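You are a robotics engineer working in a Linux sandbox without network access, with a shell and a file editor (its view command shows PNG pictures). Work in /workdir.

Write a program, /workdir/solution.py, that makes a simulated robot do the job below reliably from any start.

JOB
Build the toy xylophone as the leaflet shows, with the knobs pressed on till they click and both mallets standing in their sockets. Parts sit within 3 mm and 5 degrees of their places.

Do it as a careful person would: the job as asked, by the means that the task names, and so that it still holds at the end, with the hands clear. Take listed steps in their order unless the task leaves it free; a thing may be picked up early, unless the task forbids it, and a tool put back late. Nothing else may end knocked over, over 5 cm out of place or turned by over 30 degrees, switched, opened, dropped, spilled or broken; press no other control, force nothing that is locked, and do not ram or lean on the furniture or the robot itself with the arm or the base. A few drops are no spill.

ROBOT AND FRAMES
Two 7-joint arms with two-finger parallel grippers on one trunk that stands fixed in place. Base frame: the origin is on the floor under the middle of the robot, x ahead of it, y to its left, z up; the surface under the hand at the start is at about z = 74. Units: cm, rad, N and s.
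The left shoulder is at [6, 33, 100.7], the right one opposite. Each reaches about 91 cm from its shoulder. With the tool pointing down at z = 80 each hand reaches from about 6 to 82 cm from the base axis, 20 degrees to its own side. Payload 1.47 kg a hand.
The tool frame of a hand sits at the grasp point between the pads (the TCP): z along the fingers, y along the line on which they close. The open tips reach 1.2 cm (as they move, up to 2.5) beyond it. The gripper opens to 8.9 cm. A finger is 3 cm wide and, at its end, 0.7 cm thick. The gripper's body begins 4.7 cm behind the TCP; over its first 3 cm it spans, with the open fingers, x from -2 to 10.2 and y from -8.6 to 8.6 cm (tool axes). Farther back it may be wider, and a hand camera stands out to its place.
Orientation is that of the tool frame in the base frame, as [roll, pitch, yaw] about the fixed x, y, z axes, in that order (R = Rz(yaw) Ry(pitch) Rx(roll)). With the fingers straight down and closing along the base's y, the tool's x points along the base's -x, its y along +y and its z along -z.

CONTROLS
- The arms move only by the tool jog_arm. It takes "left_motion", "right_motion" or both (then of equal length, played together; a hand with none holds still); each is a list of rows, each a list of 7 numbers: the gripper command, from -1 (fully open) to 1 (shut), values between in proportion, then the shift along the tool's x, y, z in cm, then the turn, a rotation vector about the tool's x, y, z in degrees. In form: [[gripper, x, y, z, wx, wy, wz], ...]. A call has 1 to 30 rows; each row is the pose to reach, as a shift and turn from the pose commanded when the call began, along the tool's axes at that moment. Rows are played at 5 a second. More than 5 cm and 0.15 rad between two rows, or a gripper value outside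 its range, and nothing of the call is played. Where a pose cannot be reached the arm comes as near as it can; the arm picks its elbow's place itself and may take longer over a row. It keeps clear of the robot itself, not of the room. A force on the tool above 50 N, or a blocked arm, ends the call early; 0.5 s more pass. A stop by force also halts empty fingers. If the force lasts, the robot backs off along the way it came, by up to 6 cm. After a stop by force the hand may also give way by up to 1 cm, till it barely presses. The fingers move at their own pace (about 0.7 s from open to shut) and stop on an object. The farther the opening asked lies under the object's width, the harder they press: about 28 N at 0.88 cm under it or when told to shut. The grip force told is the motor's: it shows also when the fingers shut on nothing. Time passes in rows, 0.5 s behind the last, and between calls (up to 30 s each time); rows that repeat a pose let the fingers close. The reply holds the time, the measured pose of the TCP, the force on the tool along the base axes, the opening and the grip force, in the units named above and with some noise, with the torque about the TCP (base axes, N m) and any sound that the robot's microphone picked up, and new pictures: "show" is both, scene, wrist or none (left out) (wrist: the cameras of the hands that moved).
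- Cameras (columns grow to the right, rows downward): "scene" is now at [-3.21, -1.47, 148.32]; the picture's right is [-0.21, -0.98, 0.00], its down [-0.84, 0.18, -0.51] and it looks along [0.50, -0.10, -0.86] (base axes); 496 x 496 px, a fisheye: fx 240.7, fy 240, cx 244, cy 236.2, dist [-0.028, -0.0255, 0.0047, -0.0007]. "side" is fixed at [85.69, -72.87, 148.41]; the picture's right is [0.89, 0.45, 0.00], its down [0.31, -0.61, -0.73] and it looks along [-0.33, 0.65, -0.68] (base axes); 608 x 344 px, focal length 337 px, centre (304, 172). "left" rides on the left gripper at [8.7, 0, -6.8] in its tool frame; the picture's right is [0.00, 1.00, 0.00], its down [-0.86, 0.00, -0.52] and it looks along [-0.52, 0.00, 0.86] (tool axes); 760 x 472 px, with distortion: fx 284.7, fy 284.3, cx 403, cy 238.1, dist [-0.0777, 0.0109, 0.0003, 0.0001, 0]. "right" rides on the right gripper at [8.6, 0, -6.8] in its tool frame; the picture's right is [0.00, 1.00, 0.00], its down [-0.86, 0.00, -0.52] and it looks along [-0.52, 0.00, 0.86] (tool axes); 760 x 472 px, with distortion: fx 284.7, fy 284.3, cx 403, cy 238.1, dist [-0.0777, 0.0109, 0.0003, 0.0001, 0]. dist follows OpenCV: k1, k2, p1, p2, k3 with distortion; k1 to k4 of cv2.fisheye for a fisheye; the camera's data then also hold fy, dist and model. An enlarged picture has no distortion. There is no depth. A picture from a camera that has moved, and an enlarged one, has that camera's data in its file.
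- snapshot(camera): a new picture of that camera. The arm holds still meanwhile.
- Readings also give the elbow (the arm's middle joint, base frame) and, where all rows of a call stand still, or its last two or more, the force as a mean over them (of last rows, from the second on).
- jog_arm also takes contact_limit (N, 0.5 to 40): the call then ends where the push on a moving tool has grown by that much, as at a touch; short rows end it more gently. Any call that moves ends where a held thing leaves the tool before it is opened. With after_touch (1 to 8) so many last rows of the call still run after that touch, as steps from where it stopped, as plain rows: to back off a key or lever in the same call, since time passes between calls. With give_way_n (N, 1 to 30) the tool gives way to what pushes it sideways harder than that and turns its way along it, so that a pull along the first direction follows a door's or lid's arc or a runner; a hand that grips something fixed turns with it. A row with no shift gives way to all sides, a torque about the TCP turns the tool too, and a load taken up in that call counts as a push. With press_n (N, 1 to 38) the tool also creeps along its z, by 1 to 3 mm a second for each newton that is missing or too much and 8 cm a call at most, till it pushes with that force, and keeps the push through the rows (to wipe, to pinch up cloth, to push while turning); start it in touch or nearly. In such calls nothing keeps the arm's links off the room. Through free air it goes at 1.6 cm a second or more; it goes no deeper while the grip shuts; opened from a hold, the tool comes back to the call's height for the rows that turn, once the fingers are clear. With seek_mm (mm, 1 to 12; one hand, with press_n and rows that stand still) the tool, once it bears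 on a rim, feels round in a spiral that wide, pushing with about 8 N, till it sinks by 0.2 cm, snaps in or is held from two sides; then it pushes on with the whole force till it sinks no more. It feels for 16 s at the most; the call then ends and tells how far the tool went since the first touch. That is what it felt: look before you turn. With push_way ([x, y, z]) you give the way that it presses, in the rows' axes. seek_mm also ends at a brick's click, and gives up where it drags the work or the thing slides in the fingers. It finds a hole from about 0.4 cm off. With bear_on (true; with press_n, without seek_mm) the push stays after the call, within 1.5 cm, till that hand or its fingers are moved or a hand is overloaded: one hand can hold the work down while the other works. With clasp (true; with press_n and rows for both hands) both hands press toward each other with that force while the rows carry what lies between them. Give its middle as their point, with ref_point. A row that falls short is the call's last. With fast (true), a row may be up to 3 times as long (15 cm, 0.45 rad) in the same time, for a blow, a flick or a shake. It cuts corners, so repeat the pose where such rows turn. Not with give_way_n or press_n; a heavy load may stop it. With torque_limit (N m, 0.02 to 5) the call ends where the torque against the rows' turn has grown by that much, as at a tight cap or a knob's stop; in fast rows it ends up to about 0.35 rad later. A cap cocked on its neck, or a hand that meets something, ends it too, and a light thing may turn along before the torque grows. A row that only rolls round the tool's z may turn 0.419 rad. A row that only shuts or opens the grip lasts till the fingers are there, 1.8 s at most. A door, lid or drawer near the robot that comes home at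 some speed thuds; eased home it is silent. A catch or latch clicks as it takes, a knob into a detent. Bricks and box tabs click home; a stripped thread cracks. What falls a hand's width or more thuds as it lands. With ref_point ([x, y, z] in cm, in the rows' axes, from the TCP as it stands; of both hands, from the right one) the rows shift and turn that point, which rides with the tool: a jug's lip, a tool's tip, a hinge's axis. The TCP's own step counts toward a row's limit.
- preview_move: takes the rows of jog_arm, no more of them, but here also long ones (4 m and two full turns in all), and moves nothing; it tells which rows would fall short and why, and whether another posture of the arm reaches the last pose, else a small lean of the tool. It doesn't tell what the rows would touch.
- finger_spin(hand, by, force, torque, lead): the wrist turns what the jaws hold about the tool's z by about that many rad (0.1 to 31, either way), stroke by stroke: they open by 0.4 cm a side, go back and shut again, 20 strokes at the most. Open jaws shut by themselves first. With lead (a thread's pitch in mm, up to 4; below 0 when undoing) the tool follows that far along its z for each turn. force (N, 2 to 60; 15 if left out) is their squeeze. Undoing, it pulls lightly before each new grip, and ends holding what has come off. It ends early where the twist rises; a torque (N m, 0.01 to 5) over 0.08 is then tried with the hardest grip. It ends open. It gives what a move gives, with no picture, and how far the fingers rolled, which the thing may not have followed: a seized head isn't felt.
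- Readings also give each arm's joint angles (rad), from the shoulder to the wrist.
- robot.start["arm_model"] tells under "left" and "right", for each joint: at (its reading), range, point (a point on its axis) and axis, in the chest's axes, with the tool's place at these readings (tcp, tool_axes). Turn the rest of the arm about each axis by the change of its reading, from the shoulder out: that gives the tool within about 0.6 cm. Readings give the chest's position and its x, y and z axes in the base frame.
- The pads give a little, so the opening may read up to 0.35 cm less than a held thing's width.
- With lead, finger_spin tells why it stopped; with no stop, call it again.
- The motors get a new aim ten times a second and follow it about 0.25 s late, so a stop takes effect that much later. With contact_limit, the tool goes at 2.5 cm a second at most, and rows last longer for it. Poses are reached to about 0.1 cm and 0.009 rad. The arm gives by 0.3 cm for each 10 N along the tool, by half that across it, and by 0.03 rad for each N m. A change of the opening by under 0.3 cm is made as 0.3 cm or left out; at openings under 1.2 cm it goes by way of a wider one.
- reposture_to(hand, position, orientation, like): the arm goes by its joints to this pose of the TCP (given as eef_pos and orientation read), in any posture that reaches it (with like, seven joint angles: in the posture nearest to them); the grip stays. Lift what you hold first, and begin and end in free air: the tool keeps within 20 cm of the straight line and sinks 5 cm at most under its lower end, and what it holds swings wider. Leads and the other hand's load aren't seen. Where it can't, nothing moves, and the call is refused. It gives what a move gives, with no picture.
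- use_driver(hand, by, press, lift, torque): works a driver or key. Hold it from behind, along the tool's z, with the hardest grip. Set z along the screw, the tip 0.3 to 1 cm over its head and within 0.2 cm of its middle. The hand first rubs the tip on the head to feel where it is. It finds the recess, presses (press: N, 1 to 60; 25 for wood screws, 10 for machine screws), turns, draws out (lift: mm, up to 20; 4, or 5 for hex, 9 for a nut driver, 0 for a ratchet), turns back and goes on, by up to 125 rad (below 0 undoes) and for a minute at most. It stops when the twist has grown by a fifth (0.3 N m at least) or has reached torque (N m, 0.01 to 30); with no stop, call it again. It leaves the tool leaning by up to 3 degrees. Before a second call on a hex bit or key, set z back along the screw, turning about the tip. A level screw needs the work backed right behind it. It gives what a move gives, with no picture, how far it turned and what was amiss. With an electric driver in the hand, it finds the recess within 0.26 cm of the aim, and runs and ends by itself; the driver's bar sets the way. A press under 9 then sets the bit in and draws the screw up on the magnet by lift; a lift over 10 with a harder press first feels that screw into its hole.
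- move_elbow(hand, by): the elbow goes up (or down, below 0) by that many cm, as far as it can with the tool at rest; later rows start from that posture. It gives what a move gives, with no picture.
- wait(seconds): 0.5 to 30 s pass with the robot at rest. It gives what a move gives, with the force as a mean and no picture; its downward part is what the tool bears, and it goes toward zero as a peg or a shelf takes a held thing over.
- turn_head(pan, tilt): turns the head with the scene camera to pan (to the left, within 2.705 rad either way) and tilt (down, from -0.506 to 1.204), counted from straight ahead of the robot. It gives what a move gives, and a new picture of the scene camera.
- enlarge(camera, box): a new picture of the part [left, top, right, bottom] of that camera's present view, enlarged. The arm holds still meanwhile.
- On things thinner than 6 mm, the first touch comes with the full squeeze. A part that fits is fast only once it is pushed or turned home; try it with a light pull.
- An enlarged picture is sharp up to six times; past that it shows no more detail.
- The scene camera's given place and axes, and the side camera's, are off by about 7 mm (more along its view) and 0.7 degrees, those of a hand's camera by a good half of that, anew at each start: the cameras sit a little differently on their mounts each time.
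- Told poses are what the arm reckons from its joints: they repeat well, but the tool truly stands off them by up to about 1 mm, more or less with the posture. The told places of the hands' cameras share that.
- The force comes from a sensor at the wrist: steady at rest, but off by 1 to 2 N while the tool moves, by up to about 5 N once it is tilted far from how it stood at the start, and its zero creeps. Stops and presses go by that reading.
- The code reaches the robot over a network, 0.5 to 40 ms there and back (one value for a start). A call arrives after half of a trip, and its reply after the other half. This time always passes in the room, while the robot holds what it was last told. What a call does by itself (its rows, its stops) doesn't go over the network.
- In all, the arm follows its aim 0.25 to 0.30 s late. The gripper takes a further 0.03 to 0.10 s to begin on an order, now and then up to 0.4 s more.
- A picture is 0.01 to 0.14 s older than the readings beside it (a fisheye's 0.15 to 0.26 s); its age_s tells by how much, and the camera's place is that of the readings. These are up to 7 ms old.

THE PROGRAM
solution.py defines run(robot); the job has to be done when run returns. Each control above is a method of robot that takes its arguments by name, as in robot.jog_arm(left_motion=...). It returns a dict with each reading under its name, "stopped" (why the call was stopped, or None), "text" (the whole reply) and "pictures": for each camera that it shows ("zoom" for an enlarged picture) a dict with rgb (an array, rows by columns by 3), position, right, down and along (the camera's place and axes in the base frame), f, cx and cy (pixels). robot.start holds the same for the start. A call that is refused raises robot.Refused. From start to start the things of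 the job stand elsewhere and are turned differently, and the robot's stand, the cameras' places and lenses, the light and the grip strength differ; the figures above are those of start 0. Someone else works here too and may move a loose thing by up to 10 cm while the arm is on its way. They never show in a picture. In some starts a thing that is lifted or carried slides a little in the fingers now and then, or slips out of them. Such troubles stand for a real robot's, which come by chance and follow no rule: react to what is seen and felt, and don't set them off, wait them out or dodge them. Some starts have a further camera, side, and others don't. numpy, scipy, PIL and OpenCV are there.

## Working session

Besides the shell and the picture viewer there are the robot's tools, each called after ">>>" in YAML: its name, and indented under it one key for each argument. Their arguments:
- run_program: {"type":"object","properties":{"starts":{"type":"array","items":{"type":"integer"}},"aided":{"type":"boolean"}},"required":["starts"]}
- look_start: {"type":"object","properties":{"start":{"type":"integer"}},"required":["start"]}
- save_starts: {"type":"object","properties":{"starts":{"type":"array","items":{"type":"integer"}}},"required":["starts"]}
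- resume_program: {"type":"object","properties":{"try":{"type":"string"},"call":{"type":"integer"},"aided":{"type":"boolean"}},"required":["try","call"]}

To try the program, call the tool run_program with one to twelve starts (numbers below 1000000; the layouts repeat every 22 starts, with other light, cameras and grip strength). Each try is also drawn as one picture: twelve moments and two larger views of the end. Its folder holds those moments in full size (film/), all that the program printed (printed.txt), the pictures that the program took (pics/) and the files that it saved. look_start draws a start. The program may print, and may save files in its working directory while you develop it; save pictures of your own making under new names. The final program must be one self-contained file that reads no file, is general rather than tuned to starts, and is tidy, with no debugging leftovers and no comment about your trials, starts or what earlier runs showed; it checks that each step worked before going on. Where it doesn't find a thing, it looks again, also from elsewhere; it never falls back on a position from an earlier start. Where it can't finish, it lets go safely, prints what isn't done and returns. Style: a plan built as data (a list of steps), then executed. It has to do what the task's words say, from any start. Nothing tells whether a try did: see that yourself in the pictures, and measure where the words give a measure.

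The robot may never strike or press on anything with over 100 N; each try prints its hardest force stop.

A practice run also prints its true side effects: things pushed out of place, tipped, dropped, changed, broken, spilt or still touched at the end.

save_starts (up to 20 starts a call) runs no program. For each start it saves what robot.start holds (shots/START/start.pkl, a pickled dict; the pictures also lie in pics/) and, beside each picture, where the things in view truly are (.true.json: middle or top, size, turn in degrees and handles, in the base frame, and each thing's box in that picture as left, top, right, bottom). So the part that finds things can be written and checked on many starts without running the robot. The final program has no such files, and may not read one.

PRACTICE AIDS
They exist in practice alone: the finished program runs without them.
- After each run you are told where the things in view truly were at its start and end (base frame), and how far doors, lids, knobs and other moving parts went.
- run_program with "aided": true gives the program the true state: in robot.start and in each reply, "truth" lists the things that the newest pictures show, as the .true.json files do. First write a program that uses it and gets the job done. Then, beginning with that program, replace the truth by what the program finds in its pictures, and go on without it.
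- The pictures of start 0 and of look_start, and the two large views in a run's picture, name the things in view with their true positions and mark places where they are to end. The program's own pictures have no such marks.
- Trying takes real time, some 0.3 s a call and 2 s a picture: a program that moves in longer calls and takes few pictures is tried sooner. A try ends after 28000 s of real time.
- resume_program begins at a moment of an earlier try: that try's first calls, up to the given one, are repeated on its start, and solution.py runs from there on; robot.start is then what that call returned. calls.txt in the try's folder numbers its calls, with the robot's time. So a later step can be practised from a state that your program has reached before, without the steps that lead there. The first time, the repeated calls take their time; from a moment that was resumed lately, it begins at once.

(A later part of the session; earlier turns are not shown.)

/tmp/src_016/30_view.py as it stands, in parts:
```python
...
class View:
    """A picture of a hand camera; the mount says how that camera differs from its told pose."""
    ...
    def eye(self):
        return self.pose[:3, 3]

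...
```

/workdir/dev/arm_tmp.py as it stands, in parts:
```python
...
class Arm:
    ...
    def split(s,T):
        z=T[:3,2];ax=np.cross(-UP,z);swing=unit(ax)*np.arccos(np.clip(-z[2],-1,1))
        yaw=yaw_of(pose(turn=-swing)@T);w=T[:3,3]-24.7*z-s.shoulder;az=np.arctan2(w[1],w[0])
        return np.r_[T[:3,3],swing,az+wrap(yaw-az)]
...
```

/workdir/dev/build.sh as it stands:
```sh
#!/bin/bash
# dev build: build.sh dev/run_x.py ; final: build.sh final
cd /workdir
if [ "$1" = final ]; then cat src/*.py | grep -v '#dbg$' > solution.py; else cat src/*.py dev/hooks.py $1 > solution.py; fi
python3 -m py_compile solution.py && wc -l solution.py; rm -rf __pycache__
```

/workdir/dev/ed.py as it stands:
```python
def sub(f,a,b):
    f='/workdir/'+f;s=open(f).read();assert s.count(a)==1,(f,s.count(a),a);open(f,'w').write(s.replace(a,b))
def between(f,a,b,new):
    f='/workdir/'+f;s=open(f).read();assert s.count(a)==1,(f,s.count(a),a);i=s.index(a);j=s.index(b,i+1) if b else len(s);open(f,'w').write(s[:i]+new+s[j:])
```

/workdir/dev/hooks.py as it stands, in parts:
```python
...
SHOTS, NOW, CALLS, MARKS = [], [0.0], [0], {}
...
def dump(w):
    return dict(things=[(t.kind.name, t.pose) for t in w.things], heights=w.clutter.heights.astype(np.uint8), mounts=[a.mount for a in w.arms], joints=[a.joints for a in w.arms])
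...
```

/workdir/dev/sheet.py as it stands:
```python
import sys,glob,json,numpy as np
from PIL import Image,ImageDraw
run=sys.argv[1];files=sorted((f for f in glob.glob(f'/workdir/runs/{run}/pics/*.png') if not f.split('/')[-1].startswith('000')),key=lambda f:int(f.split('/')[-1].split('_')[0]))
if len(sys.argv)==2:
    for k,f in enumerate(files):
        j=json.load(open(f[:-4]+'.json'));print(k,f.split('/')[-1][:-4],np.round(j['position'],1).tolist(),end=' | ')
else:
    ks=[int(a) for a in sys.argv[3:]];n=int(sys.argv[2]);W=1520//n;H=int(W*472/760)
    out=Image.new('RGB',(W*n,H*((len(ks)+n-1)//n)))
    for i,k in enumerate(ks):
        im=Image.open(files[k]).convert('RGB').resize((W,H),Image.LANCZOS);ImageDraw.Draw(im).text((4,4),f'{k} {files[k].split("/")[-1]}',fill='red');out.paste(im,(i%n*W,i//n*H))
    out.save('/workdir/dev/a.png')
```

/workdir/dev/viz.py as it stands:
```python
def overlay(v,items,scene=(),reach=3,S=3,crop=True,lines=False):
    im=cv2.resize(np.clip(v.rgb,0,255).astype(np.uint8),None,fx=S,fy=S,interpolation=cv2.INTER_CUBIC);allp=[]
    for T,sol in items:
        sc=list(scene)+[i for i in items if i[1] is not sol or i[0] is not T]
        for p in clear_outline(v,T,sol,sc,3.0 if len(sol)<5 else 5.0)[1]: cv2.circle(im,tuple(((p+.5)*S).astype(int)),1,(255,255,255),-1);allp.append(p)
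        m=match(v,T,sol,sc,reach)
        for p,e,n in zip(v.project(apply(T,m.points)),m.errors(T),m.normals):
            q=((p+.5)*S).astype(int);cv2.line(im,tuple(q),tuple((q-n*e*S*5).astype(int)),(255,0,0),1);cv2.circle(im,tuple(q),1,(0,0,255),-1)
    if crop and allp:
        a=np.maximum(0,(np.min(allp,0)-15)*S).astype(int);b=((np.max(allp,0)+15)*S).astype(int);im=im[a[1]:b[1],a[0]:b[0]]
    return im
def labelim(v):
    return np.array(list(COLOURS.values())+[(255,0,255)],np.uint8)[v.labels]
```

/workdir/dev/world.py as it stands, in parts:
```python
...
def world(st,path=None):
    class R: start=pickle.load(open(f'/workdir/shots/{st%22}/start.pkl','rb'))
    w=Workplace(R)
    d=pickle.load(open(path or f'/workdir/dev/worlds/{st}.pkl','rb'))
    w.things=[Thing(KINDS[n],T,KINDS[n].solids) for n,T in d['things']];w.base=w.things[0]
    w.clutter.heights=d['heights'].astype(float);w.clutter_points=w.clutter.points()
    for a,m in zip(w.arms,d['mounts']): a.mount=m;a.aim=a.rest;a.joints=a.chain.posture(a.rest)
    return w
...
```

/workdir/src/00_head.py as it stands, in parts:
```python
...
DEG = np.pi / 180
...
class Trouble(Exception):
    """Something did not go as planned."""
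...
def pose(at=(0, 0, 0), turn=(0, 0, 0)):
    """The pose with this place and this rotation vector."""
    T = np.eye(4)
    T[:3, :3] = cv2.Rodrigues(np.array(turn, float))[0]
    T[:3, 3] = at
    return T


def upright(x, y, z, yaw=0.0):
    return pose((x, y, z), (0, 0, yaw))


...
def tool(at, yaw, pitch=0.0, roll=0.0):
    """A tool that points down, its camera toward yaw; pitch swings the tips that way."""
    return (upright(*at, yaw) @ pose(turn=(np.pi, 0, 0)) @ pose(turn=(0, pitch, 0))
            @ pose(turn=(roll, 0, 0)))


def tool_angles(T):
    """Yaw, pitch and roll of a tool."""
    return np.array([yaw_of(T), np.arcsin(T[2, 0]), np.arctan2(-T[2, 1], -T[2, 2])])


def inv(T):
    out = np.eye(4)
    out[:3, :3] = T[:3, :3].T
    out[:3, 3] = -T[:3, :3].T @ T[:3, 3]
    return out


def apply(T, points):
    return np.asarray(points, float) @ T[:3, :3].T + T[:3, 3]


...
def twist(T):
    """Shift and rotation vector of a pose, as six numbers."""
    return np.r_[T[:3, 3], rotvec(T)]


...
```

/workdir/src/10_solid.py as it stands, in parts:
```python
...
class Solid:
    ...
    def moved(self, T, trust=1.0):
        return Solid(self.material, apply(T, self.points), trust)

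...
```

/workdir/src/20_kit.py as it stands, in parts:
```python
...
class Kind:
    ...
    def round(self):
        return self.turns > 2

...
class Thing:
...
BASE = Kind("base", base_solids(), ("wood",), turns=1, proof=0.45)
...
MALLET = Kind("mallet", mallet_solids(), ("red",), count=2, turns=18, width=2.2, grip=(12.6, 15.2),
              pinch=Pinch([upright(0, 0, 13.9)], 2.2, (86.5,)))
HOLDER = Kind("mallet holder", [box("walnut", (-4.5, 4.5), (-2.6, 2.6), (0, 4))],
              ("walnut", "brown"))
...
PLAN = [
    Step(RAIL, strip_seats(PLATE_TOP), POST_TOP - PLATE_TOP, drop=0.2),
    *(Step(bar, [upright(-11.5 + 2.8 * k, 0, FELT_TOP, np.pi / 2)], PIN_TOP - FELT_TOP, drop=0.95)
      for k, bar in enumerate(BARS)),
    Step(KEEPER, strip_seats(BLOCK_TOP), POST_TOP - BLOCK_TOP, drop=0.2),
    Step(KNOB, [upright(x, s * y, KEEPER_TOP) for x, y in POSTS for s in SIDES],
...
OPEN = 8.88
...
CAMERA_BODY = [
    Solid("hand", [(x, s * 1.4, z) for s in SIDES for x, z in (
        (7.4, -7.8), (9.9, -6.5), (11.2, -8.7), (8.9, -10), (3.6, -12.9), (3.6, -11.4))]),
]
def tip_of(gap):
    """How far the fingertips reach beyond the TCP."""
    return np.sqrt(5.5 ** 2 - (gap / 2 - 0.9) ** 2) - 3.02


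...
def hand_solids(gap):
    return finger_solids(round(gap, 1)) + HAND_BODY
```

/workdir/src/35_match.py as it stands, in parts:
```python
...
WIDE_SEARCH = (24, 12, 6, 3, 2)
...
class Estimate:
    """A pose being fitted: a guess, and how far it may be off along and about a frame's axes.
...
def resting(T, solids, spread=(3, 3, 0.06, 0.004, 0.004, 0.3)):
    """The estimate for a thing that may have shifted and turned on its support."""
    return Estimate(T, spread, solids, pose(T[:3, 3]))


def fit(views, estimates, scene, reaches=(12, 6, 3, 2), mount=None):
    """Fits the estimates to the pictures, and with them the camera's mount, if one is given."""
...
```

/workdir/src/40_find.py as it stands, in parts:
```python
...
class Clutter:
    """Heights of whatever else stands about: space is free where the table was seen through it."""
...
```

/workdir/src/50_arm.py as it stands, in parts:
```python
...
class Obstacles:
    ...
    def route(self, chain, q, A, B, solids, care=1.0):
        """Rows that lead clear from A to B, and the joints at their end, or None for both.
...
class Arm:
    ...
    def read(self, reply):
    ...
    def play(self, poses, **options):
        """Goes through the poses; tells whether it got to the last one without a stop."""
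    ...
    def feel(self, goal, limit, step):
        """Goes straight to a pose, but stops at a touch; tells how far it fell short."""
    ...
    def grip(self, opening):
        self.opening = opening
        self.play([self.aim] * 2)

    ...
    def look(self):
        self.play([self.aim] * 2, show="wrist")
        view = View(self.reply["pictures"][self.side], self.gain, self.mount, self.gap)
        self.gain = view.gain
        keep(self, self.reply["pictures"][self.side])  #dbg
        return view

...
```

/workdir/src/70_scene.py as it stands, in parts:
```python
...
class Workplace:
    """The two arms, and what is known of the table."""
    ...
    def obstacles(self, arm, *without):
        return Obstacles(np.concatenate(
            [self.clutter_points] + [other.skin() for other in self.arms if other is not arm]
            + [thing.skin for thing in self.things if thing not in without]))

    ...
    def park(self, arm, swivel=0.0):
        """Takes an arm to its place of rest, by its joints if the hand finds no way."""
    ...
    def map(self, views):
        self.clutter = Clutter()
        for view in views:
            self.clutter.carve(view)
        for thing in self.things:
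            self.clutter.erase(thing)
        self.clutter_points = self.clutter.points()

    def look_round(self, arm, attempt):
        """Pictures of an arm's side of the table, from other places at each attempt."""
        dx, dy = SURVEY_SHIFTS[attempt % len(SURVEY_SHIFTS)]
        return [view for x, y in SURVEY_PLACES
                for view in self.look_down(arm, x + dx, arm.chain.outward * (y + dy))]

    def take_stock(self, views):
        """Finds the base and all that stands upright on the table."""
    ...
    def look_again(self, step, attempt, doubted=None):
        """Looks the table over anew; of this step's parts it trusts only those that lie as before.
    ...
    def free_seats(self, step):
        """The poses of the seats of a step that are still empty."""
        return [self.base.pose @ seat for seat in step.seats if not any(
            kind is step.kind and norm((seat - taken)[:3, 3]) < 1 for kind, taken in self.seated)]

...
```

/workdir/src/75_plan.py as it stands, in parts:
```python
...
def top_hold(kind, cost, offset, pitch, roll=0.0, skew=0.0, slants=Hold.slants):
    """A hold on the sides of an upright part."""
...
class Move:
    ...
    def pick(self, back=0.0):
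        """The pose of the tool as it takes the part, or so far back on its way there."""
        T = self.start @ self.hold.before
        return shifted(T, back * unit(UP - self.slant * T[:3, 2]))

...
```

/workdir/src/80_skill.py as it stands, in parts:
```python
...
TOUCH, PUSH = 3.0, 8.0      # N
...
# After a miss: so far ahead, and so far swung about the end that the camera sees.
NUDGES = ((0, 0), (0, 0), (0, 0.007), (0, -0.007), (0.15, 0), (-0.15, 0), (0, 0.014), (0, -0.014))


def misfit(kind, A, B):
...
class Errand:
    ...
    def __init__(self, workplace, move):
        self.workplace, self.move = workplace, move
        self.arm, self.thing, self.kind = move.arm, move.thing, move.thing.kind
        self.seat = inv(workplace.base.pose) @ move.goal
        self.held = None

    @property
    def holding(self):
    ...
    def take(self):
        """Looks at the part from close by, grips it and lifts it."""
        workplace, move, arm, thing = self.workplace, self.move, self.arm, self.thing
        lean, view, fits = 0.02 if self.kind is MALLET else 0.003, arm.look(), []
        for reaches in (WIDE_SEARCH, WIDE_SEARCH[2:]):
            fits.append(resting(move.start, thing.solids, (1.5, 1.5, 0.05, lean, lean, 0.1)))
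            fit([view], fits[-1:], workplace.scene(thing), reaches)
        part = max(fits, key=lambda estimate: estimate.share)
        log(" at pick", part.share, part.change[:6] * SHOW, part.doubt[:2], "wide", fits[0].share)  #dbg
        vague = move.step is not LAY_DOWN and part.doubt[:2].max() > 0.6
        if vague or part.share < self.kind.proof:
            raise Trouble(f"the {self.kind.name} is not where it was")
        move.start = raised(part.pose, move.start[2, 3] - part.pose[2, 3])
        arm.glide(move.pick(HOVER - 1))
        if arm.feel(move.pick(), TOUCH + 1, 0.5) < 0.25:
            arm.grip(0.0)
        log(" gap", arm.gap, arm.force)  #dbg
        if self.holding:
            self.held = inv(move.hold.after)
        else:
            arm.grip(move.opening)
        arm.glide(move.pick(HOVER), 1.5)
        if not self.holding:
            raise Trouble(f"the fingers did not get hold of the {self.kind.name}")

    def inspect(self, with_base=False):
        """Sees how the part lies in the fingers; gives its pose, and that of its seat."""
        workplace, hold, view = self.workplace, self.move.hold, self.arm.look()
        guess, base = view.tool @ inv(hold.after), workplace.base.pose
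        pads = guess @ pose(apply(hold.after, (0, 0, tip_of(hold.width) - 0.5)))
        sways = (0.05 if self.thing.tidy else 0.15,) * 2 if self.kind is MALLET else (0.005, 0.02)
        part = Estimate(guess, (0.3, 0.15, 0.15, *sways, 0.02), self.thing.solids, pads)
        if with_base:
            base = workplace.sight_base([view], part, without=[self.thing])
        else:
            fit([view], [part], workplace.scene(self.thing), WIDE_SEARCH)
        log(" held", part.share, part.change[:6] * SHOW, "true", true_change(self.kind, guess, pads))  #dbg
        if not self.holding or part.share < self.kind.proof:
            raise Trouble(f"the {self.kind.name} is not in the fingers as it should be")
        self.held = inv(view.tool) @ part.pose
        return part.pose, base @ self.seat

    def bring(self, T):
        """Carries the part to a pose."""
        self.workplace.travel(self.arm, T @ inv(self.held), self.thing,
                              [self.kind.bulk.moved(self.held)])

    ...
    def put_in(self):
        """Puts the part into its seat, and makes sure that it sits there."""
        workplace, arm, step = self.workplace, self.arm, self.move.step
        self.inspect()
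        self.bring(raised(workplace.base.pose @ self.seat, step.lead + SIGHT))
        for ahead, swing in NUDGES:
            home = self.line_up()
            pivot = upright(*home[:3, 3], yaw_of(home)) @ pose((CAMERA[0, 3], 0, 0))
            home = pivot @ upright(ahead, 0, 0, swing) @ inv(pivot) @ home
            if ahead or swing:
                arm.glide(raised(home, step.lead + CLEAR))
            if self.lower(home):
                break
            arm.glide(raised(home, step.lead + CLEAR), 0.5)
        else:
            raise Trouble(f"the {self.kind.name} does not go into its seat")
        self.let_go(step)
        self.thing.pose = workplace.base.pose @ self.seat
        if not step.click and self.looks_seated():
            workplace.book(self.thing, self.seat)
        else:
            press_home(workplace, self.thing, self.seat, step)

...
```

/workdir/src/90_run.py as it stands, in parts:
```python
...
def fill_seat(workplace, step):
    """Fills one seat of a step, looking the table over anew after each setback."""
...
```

View /workdir/dev/a.png

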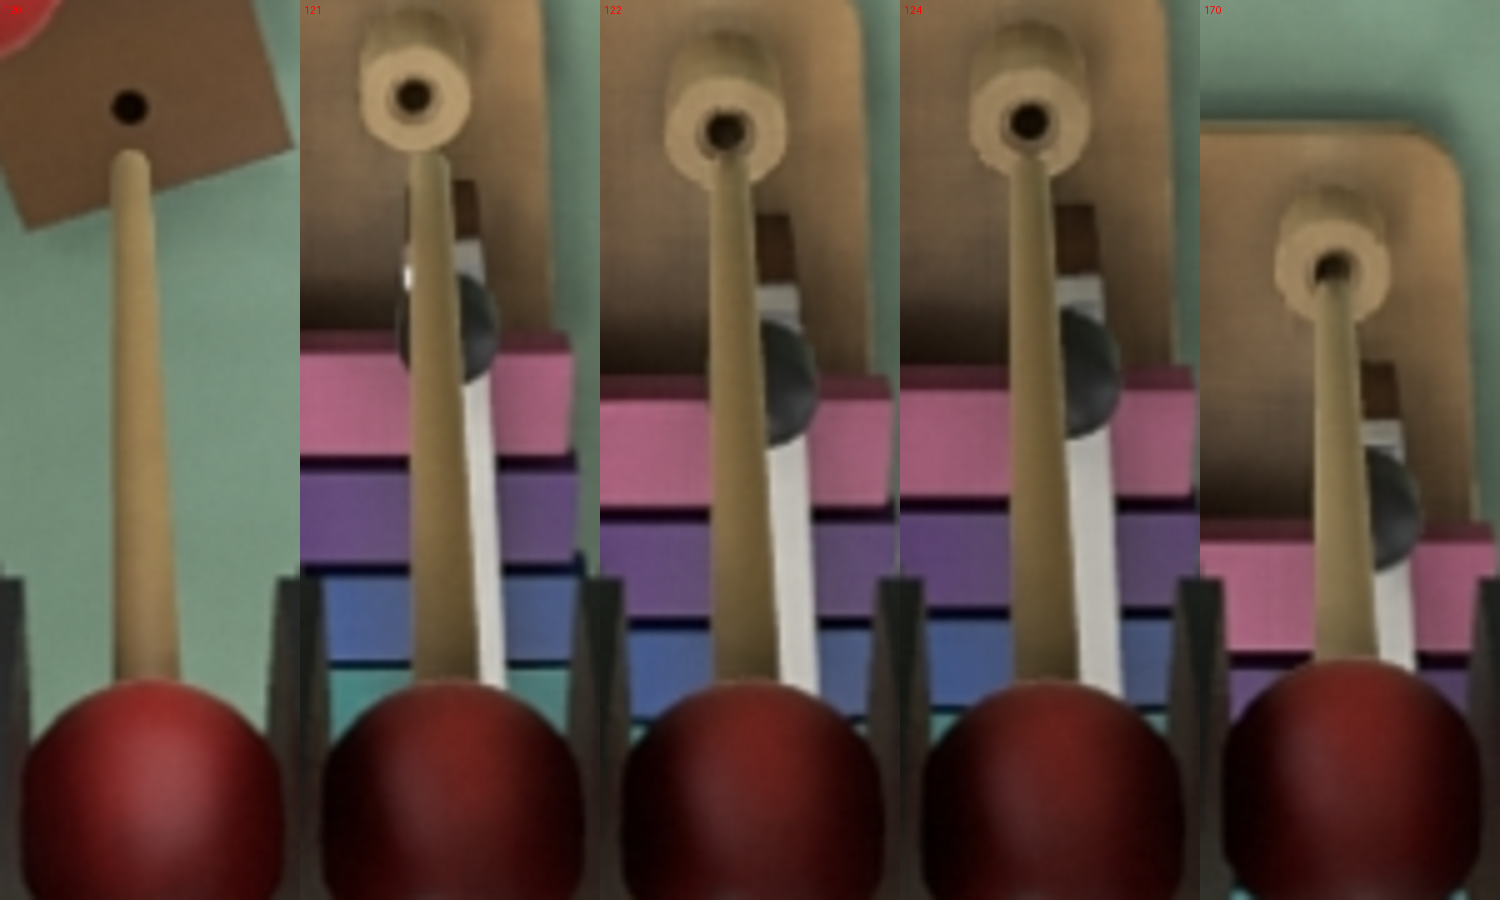

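```bash
cd /workdir; cat dev/load.py; python3 dev/sheet.py 025_start151 | tr '|' '\n' | sed -n '1,18p' | tr '\n' '|'; cat runs/025_start151/pics/499_right.json; cat > dev/t151.py <<'E'
exec(open('/workdir/dev/world.py').read())
import json
log=lambda *a:None
files=sorted((f for f in glob.glob('/workdir/runs/025_start151/pics/*.png') if not f.split('/')[-1].startswith('000')),key=lambda f:int(f.split('/')[-1].split('_')[0]))
G=[None]
def V(k,gap,mount=np.eye(4)):
    j=json.load(open(files[k][:-4]+'.json'));j['rgb']=np.array(Image.open(files[k]).convert('RGB'))
    if 'f' not in j: j['f']=j['fx']
    v=View(j,G[0],mount,gap);G[0]=v.gain;return v
V(8,OPEN);V(9,0)
close=[V(k,OPEN) for k in (13,14,15)]
base=resting(upright(44.3,-4.3,74,60*DEG),BASE.solids,(3,3,.01,.001,.001,.3));mount=Estimate(np.eye(4),[.5]*3+[.005]*3)
fit(close,[base],[],(20,12,6,3,2),mount);print(base.share,base.pose[:3,3],twist(mount.pose).round(3))
M=mount.pose
solids=list(BASE.solids)
for st in PLAN[:-1]:
    for T in st.seats: solids+=[x.moved(T,.35) for x in st.kind.solids]
if __name__=='__main__':
  for k in (120,121,122,123,124,126,137,168,169,170):
    v=V(k,2.17,M);p=tool_angles(v.tool)[1]/DEG
    hold=top_hold(MALLET,0,0,round(p/10)*10*DEG)
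    guess=v.tool@inv(hold.after);pads=guess@pose(apply(hold.after,(0,0,tip_of(hold.width)-.5)))
    part=Estimate(guess,(.3,.15,.15,.05,.05,.02),MALLET.solids,pads)
    b=Estimate(base.pose,(1,1,.1,.003,.003,.05),solids)
    hol=[(upright(74,-39.15,74,2*DEG),HOLDER.solids)]
    if k in (120,168): fit([v],[part],hol,WIDE_SEARCH)
    else: fit([v],[part,b],[],WIDE_SEARCH)
    print(k,round(p,1),round(part.share,2),(part.change[:6]*[1,1,1,57.3,57.3,57.3]).round(2),'doubt',(part.doubt*[1,1,1,57.3,57.3,57.3]).round(2),'foot',apply(inv(guess),part.pose[:3,3]).round(2),'base',b.change[:3].round(2),round(b.share,2))
E
python3 dev/t151.py
```

```text
import pickle,sys,glob,time,json
sys.path.insert(0,'/workdir/dev');from mont import mont
OFFLINE=1
exec(compile(''.join(open(f).read() for f in sorted(glob.glob('/workdir/src/*.py'))+['/workdir/dev/hooks.py']),'solution','exec'))
np.set_printoptions(precision=2,suppress=True,linewidth=200)
0 004_left [49.7, 33.0, 116.8] | 1 006_left [57.9, 33.0, 112.1] | 2 009_left [77.0, 33.0, 112.1] | 3 011_left [73.0, 5.0, 112.0] | 4 014_left [53.0, 5.0, 112.0] | 5 017_left [50.0, 5.5, 100.8] | 6 020_left [52.5, -12.8, 100.8] | 7 023_left [34.2, -10.6, 100.8] | 8 027_right [46.7, -42.0, 116.6] | 9 030_right [58.0, -33.1, 112.0] | 10 032_right [77.0, -33.1, 111.9] | 11 035_right [73.0, -5.0, 111.9] | 12 037_right [53.1, -5.1, 112.0] | 13 040_right [48.5, -15.9, 100.7] | 14 043_right [53.8, 1.9, 100.8] | 15 046_right [35.2, 2.3, 100.8] | 16 053_right [66.9, -7.0, 89.4] | 17 059_right [66.6, -7.1, 89.4] |{"position": [79.76, -41.66, 102.35], "right": [-0.2754, -0.9613, 0.0061], "down": [-0.8241, 0.2394, 0.5135], "along": [-0.495, 0.1363, -0.8581], "f": 284.7, "cx": 403.0, "cy": 238.1, "fy": 284.3, "dist": [-0.0777, 0.0109, 0.0003, 0.0001, 0], "model":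 "radial", "age_s": 0.035}0.9880421635292387 [44.46 -4.32 74.  ] [-0.31  0.1   0.22  0.   -0.   -0.  ]
120 0.2 0.92 [-0.17  0.06 -0.03  0.35  0.67 -0.03] doubt [0.08 0.01 0.07 0.12 0.56 1.14] foot [-0.32  0.14 -0.03] base [0. 0. 0.] 0.0
121 0.6 0.9 [-0.13  0.06 -0.01  0.42 -0.67 -0.01] doubt [0.1  0.01 0.08 0.22 2.43 1.14] foot [ 0.02  0.16 -0.01] base [-0.02 -0.05 -0.02] 0.84
122 -0.4 0.84 [-0.12  0.06 -0.01  0.44 -0.96 -0.03] doubt [0.11 0.01 0.08 0.25 2.45 1.14] foot [ 0.1   0.16 -0.01] base [-0.02 -0.07  0.  ] 0.84
123 -1.1 0.88 [-0.13  0.06 -0.02  0.43 -0.9  -0.04] doubt [0.11 0.01 0.08 0.24 2.44 1.14] foot [ 0.07  0.16 -0.02] base [-0.03 -0.06  0.01] 0.83
124 -1.1 0.87 [-0.13  0.06 -0.02  0.43 -0.92 -0.03] doubt [0.11 0.01 0.08 0.24 2.43 1.14] foot [ 0.08  0.16 -0.02] base [-0.03 -0.07  0.  ] 0.84
126 -0.9 0.88 [-0.13  0.06 -0.02  0.53 -0.84 -0.02] doubt [0.11 0.01 0.08 0.25 2.44 1.14] foot [ 0.06  0.18 -0.02] base [-0.04 -0.06  0.  ] 0.81
137 -0.2 0.88 [-0.13  0.06  0.02  0.59 -0.19 -0.02] doubt [0.1  0.01 0.08 0.24 2.43 1.14] foot [-0.08  0.2   0.02] base [-0.02 -0.05  0.  ] 0.84
168 10.1 0.91 [-0.03  0.05 -0.01  0.07 -0.   -0.01] doubt [0.07 0.01 0.09 0.16 0.54 1.13] foot [-0.03  0.07 -0.01] base [0. 0. 0.] 0.0
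169 10.0 0.84 [-0.03  0.06 -0.01  0.   -0.2  -0.03] doubt [0.08 0.02 0.1  0.3  2.38 1.14] foot [ 0.02  0.06 -0.01] base [-0.05 -0.06 -0.02] 0.85
170 10.0 0.84 [-0.02  0.05  0.   -0.04 -0.06 -0.04] doubt [0.08 0.02 0.1  0.32 2.4  1.13] foot [-0.    0.04  0.  ] base [-0.04 -0.08 -0.03] 0.84
```

```bash
cd /workdir; python3 dev/sheet.py 025_start151 | tr '|' '\n' | sed -n '173,260p' | awk '{print $1,$2,$3,$4,$5}' | grep -v -E "11[0-9]\.[0-9]\]|106\.[0-9]\]" | tr '\n' '|'; echo; awk '$2>1040 && $2<1110' runs/025_start151/calls.txt | awk '{printf "%s:%s ",$1,$2}'; cat dev/run_drop2.py
```

```text
172 661_right [85.7, -44.7, 93.2]|187 702_right [85.7, -44.7, 93.2]|202 744_right [85.8, -44.6, 93.2]|217 785_right [85.7, -44.6, 93.2]|232 831_right [44.2, -29.2, 93.9]|233 836_right [44.4, -29.0, 93.5]|234 840_right [40.2, 17.2, 97.7]|235 842_right [40.2, 17.5, 95.1]|236 844_right [40.2, 17.6, 94.9]|237 846_right [40.2, 17.6, 94.9]|238 850_right [40.3, 17.6, 94.8]|239 852_right [40.2, 17.6, 94.9]|240 856_right [40.2, 17.6, 94.9]|241 858_right [40.2, 17.6, 94.9]|242 863_right [40.2, 17.6, 95.0]|243 865_right [40.2, 17.4, 95.2]|244 867_right [40.1, 17.6, 95.0]|245 872_right [40.1, 17.5, 94.8]|246 874_right [40.2, 17.6, 94.9]|247 879_right [40.1, 17.7, 94.9]|248 881_right [40.2, 17.6, 95.0]|249 883_right [40.2, 17.6, 94.9]|250 885_right [40.2, 17.7, 95.0]|251 890_right [40.4, 17.5, 94.9]|252 892_right [40.2, 17.6, 94.9]|253 894_right [40.2, 17.6, 95.0]|254 896_right [40.2, 17.6, 94.9]|255 901_right [40.1, 17.6, 94.8]|256 903_right [40.2, 17.4, 95.0]|257 905_right [40.1, 17.4, 95.3]|258 907_right [40.0, 17.4, 95.0]|259 914_right [40.2, 17.4, 97.7]|
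565:1041.8 566:1042.8 567:1046.0 568:1047.0 569:1049.8 570:1050.8 571:1054.0 572:1055.4 573:1068.6 574:1069.6 575:1072.0 576:1073.0 577:1075.4 578:1076.4 579:1078.8 580:1079.8 581:1083.4 582:1084.3 583:1090.1 584:1094.1 585:1095.1 586:1096.1 587:1098.9 588:1100.0 589:1101.6 590:1102.6 591:1106.9 592:1107.8 593:1109.3 DONE = set()
_lower = Errand.lower
def lower(self, home):
    if self.kind is KEEPER and not DONE and RNG.random() < 0.6:
        DONE.add(1)
        pivot = upright(*home[:3, 3], yaw_of(home)) @ pose((8.3, 0, 0))
        bad = pivot @ spun(0.016) @ inv(pivot) @ home
        self.arm.glide(raised(bad, 2.7))
        log("MISSEAT", self.arm.feel(raised(bad, 0.2), 8, 0.2))
        return True
    return _lower(self, home)
Errand.lower = lower
DROP = {"rail": 0.35, "bar": 0.12, "keeper": 0.3, "knob": 0.25, "mallet": 0.4}
_travel = Workplace.travel
def travel(self, arm, goal, held=None, load=()):
    if held is not None and not getattr(self, "calm", 0) > NOW[0] and RNG.random() < next(p for k, p in DROP.items() if k in held.kind.name):
        solids = hand_solids(max(arm.gap, arm.opening)) + CAMERA_BODY + list(load)
        rows, _ = self.obstacles(arm, held).route(arm.chain, arm.joints, arm.aim, goal, solids)
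        if rows:
            k = int(RNG.random() * len(rows) * 0.9) + 1
            log("DROP", held.kind.name, k, len(rows), rows[k - 1][:3, 3])
            arm.play(rows[:k]); arm.opening = arm.gap + 1.0; arm.play((rows[k:] + rows[-1:] * 2)[:2]); arm.play([arm.aim] * 2); arm.grip(0.0)
            self.calm = NOW[0] + 260
            raise Trouble("dropped on purpose")
    _travel(self, arm, goal, held, load)
Workplace.travel = travel
_run = run
def run(robot):
    global RNG
    RNG = np.random.default_rng(int(robot.start["pictures"]["left"]["rgb"].sum()))
    try: _run(robot)
    except Exception as t:
        import traceback; log(traceback.format_exc()); print("CRASH", repr(t))
    finally:
        pickle.dump(dict(shots=SHOTS, marks=MARKS), open("log.pkl", "wb"))
```

```bash
cd /workdir; cat dev/mkresume.py; awk '$2>985 && $2<1180' runs/025_start151/calls.txt | awk '{d=$2-p;p=$2; if(d>5||$4!="jog_arm")printf "%s:%s(%.0f)%s ",$1,$2,d,$4}'
```

```text
# mkresume.py RUN CALL SEATS : dev build that goes on from a mark and fills so many seats
import sys,pickle,base64,zlib,os
name,call,n=sys.argv[1],int(sys.argv[2]),int(sys.argv[3])
d=pickle.load(open(f'/workdir/runs/{name}/log.pkl','rb'))['marks'];first=d[min(d)]['heights'];d=d[call];d['foreign']=first
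st=int(name.split('start')[1])
blob=base64.b64encode(zlib.compress(pickle.dumps(d))).decode()
open('/tmp/run_r.py','w').write(f'''
import base64,zlib
def run(robot):
    d=pickle.loads(zlib.decompress(base64.b64decode("{blob}")))
    KINDS={{k.name:k for k in (BASE,LEAFLET,HOLDER,*PARTS)}}
    w=Workplace(robot);CALLS[0]={call}
    w.things=[Thing(KINDS[n],T,list(KINDS[n].solids)) for n,T in d['things']];w.base=w.things[0]
    w.seated=[(KINDS[n],s) for n,s in d['seated']]
    for k,s in w.seated: w.base.solids+=[x.moved(s,trust=.35) for x in k.solids]
    w.clutter.heights=d['heights'].astype(float);w.clutter_points=w.clutter.points()
    w.foreign=Clutter();w.foreign.heights=d['foreign'].astype(float)
    for a,m,g,T,o in zip(w.arms,d['mounts'],d['gains'],d['aims'],d['openings']): a.mount=m;a.gain=g;a.aim=T;a.opening=o
    {sys.argv[4] if len(sys.argv)>4 else "pass"}
    try:
        for _ in range({n}):
            fill_seat(w,next(s for s in PLAN if w.free_seats(s)))
    except Exception as t:
        import traceback; log(traceback.format_exc()); print("CRASH", repr(t))
    finally:
        pickle.dump(dict(shots=SHOTS, marks=MARKS), open("log.pkl", "wb"))
''')
os.system('/workdir/dev/build.sh /tmp/run_r.py')
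539:987.5(988)jog_arm 542:992.9(1)reposture_to 543:998.2(5)jog_arm 561:1034.4(1)reposture_to 572:1055.4(1)reposture_to 573:1068.6(13)jog_arm 582:1084.3(1)reposture_to 583:1090.1(6)jog_arm 601:1124.8(1)reposture_to 620:1165.6(1)reposture_to 
```

```bash
cd /workdir; python3 - <<'E'
exec(open('dev/ed.py').read())
f='src/80_skill.py'
between(f,'''    def inspect(self, with_base=False):''','''        if with_base:
            base = workplace.sight_base''','''    def inspect(self, with_base=False):
        """Sees how the part lies in the fingers; gives its pose, and that of its seat.

        A mallet's foot does not show against the base, so it keeps the lean that was seen before."""
        workplace, hold, view = self.workplace, self.move.hold, self.arm.look()
        guess, sways, base = view.tool @ inv(hold.after), (0.005, 0.02), workplace.base.pose
        if self.kind is MALLET and with_base:
            guess, sways = view.tool @ self.first_held, (0.05, 0.015)
        elif self.kind is MALLET:
            sways = (0.05 if self.thing.tidy else 0.15,) * 2
        pads = guess @ pose(apply(hold.after, (0, 0, tip_of(hold.width) - 0.5)))
        part = Estimate(guess, (0.3, 0.15, 0.15, *sways, 0.02), self.thing.solids, pads)
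''')
sub(f,'''        self.held = None

    @property''','''        self.held = self.first_held = None

    @property''')
sub(f,'''        self.inspect()
        self.bring(''','''        self.inspect()
        self.first_held = self.held
        self.bring(''')
sub(f,'''        for ahead, swing in NUDGES:
''','''        for ahead, swing in MALLET_NUDGES if self.kind is MALLET else NUDGES:
''')
sub(f,'''(0, 0.014), (0, -0.014))
''','''(0, 0.014), (0, -0.014))
MALLET_NUDGES = ((0, 0), (0.3, 0), (-0.3, 0), (0, 0), (0.6, 0), (-0.6, 0), (0, 0.025), (0, -0.025))
''')
sub(f,'''        if arm.feel(move.pick(), TOUCH + 1, 0.5) < 0.25:
''','''        if arm.feel(move.pick(), TOUCH + 1, 0.5) < 0.25:
''')
sub(f,'''        log(" gap", arm.gap, arm.force)  #dbg
''','''        log(" gap", arm.gap, arm.force, "off", (arm.measured - move.pick())[:3, 3], arm.reply["stopped"] and arm.reply["stopped"][:80])  #dbg
''')
E
cat > dev/mk151.py <<'E'
__name__='x'
exec(open('/workdir/dev/t151.py').read().replace("if __name__=='__main__':","if 0:"))
gr=G[0];G[0]=None
V(0,OPEN);V(1,0)
close=[V(k,OPEN) for k in (5,6,7)]
b2=resting(upright(44.3,-4.3,74,60*DEG),BASE.solids,(3,3,.01,.001,.001,.3));m2=Estimate(np.eye(4),[.5]*3+[.005]*3)
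fit(close,[b2],[],(20,12,6,3,2),m2);print(b2.share)
import base64,zlib
blob=base64.b64encode(zlib.compress(pickle.dumps(dict(mounts=[m2.pose,M],gains=[G[0],gr],base=base.pose)))).decode()
open('/workdir/dev/run_151.py','w').write(f'''
import base64,zlib
def run(robot):
    d=pickle.loads(zlib.decompress(base64.b64decode("{blob}")))
    w=Workplace(robot)
    w.base=Thing(BASE,d["base"],list(BASE.solids));w.things=[w.base]
    w.seated=[(st.kind,s) for st in PLAN[:-1] for s in st.seats]
    for k,s in w.seated: w.base.solids+=[x.moved(s,trust=.35) for x in k.solids]
    for a,m,g in zip(w.arms,d['mounts'],d['gains']): a.mount=m;a.gain=g;a.aim=a.rest;a.opening=a.gap
    try:
        views=[]
        for a in w.arms: views+=[a.look(),*w.look_round(a,0)];w.park(a)
        w.take_stock(views);w.map(views);w.foreign=Clutter();w.foreign.heights*=0
        w.look_again(PLAN[-1],1)
        while w.free_seats(PLAN[-1]): fill_seat(w,PLAN[-1])
    except Exception as t:
        import traceback; log(traceback.format_exc()); print("CRASH", repr(t))
    finally:
        pickle.dump(dict(shots=SHOTS, marks=MARKS), open("log.pkl", "wb"))
''')
E
python3 dev/mk151.py; dev/build.sh dev/run_151.py
```

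```text
0.9880421635292387 [44.46 -4.32 74.  ] [-0.31  0.1   0.22  0.   -0.   -0.  ]
0.9858839489586471
2184 solution.py
```

>>> resume_program:
  try: "025_start151"
  call: 582
  aided: true

```text
start 151: the program ran to its end; ended at 1379 s after 136 calls; force stops 0; side effects: none; picture: runs/026_start151/film.png
truly, at the start (base frame, cm): xylophone base middle [44.3, -4.3, 77.2], turned 60.0 degrees; brown rail middle [68.7, 11.2, 75.5], turned -88.0 degrees; brown rail middle [66.6, -20.1, 75.5], turned -90.0 degrees; red bar middle [55.9, 44.6, 74.5], turned 124.0 degrees; orange bar middle [42.7, -31.1, 74.5], turned -162.0 degrees; yellow bar middle [58.9, 29.0, 74.5], turned 172.0 degrees; green bar middle [59.4, 17.6, 74.5], turned -90.0 degrees; teal bar middle [58.0, -41.2, 74.5], turned -139.0 degrees; blue bar middle [78.1, -51.0, 74.5], turned -56.0 degrees; purple bar middle [43.4, 24.7, 74.5], turned 76.0 degrees; pink bar middle [60.1, -28.9, 74.5], turned -38.0 degrees; white keeper strip middle [75.0, 12.6, 74.5], turned 84.0 degrees; white keeper strip middle [72.2, -18.6, 74.5], turned -101.0 degrees; mallet middle [71.2, -39.3, 82.0], turned 92.0 degrees; mallet middle [76.8, -39.0, 82.0], turned 92.0 degrees; black knob middle [67.7, 38.4, 74.8], turned -143.0 degrees
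truly, at the end (base frame, cm): xylophone base middle [44.3, -4.3, 77.2], turned 60.0 degrees; brown rail middle [40.5, -4.1, 77.1], turned -124.0 degrees; brown rail middle [46.5, -7.5, 77.1], turned -116.0 degrees; red bar middle [38.6, -14.3, 77.4], turned 60.0 degrees; orange bar middle [40.0, -11.9, 77.4], turned -120.0 degrees; yellow bar middle [41.4, -9.4, 77.4], turned 61.0 degrees; green bar middle [42.8, -7.0, 77.4], turned -120.0 degrees; teal bar middle [44.2, -4.5, 77.4], turned -119.0 degrees; blue bar middle [45.6, -2.2, 77.4], turned -120.0 degrees; purple bar middle [47.0, 0.2, 77.4], turned 60.0 degrees; pink bar middle [48.4, 2.7, 77.4], turned -120.0 degrees; white keeper strip middle [40.5, -4.1, 79.0], turned -123.0 degrees; white keeper strip middle [46.5, -7.5, 79.0], turned 64.0 degrees; mallet middle [53.5, 7.3, 83.1], turned 75.0 degrees; mallet middle [50.0, 9.4, 83.1], turned 81.0 degrees; black knob middle [52.1, 4.0, 80.4], turned 117.0 degrees
```

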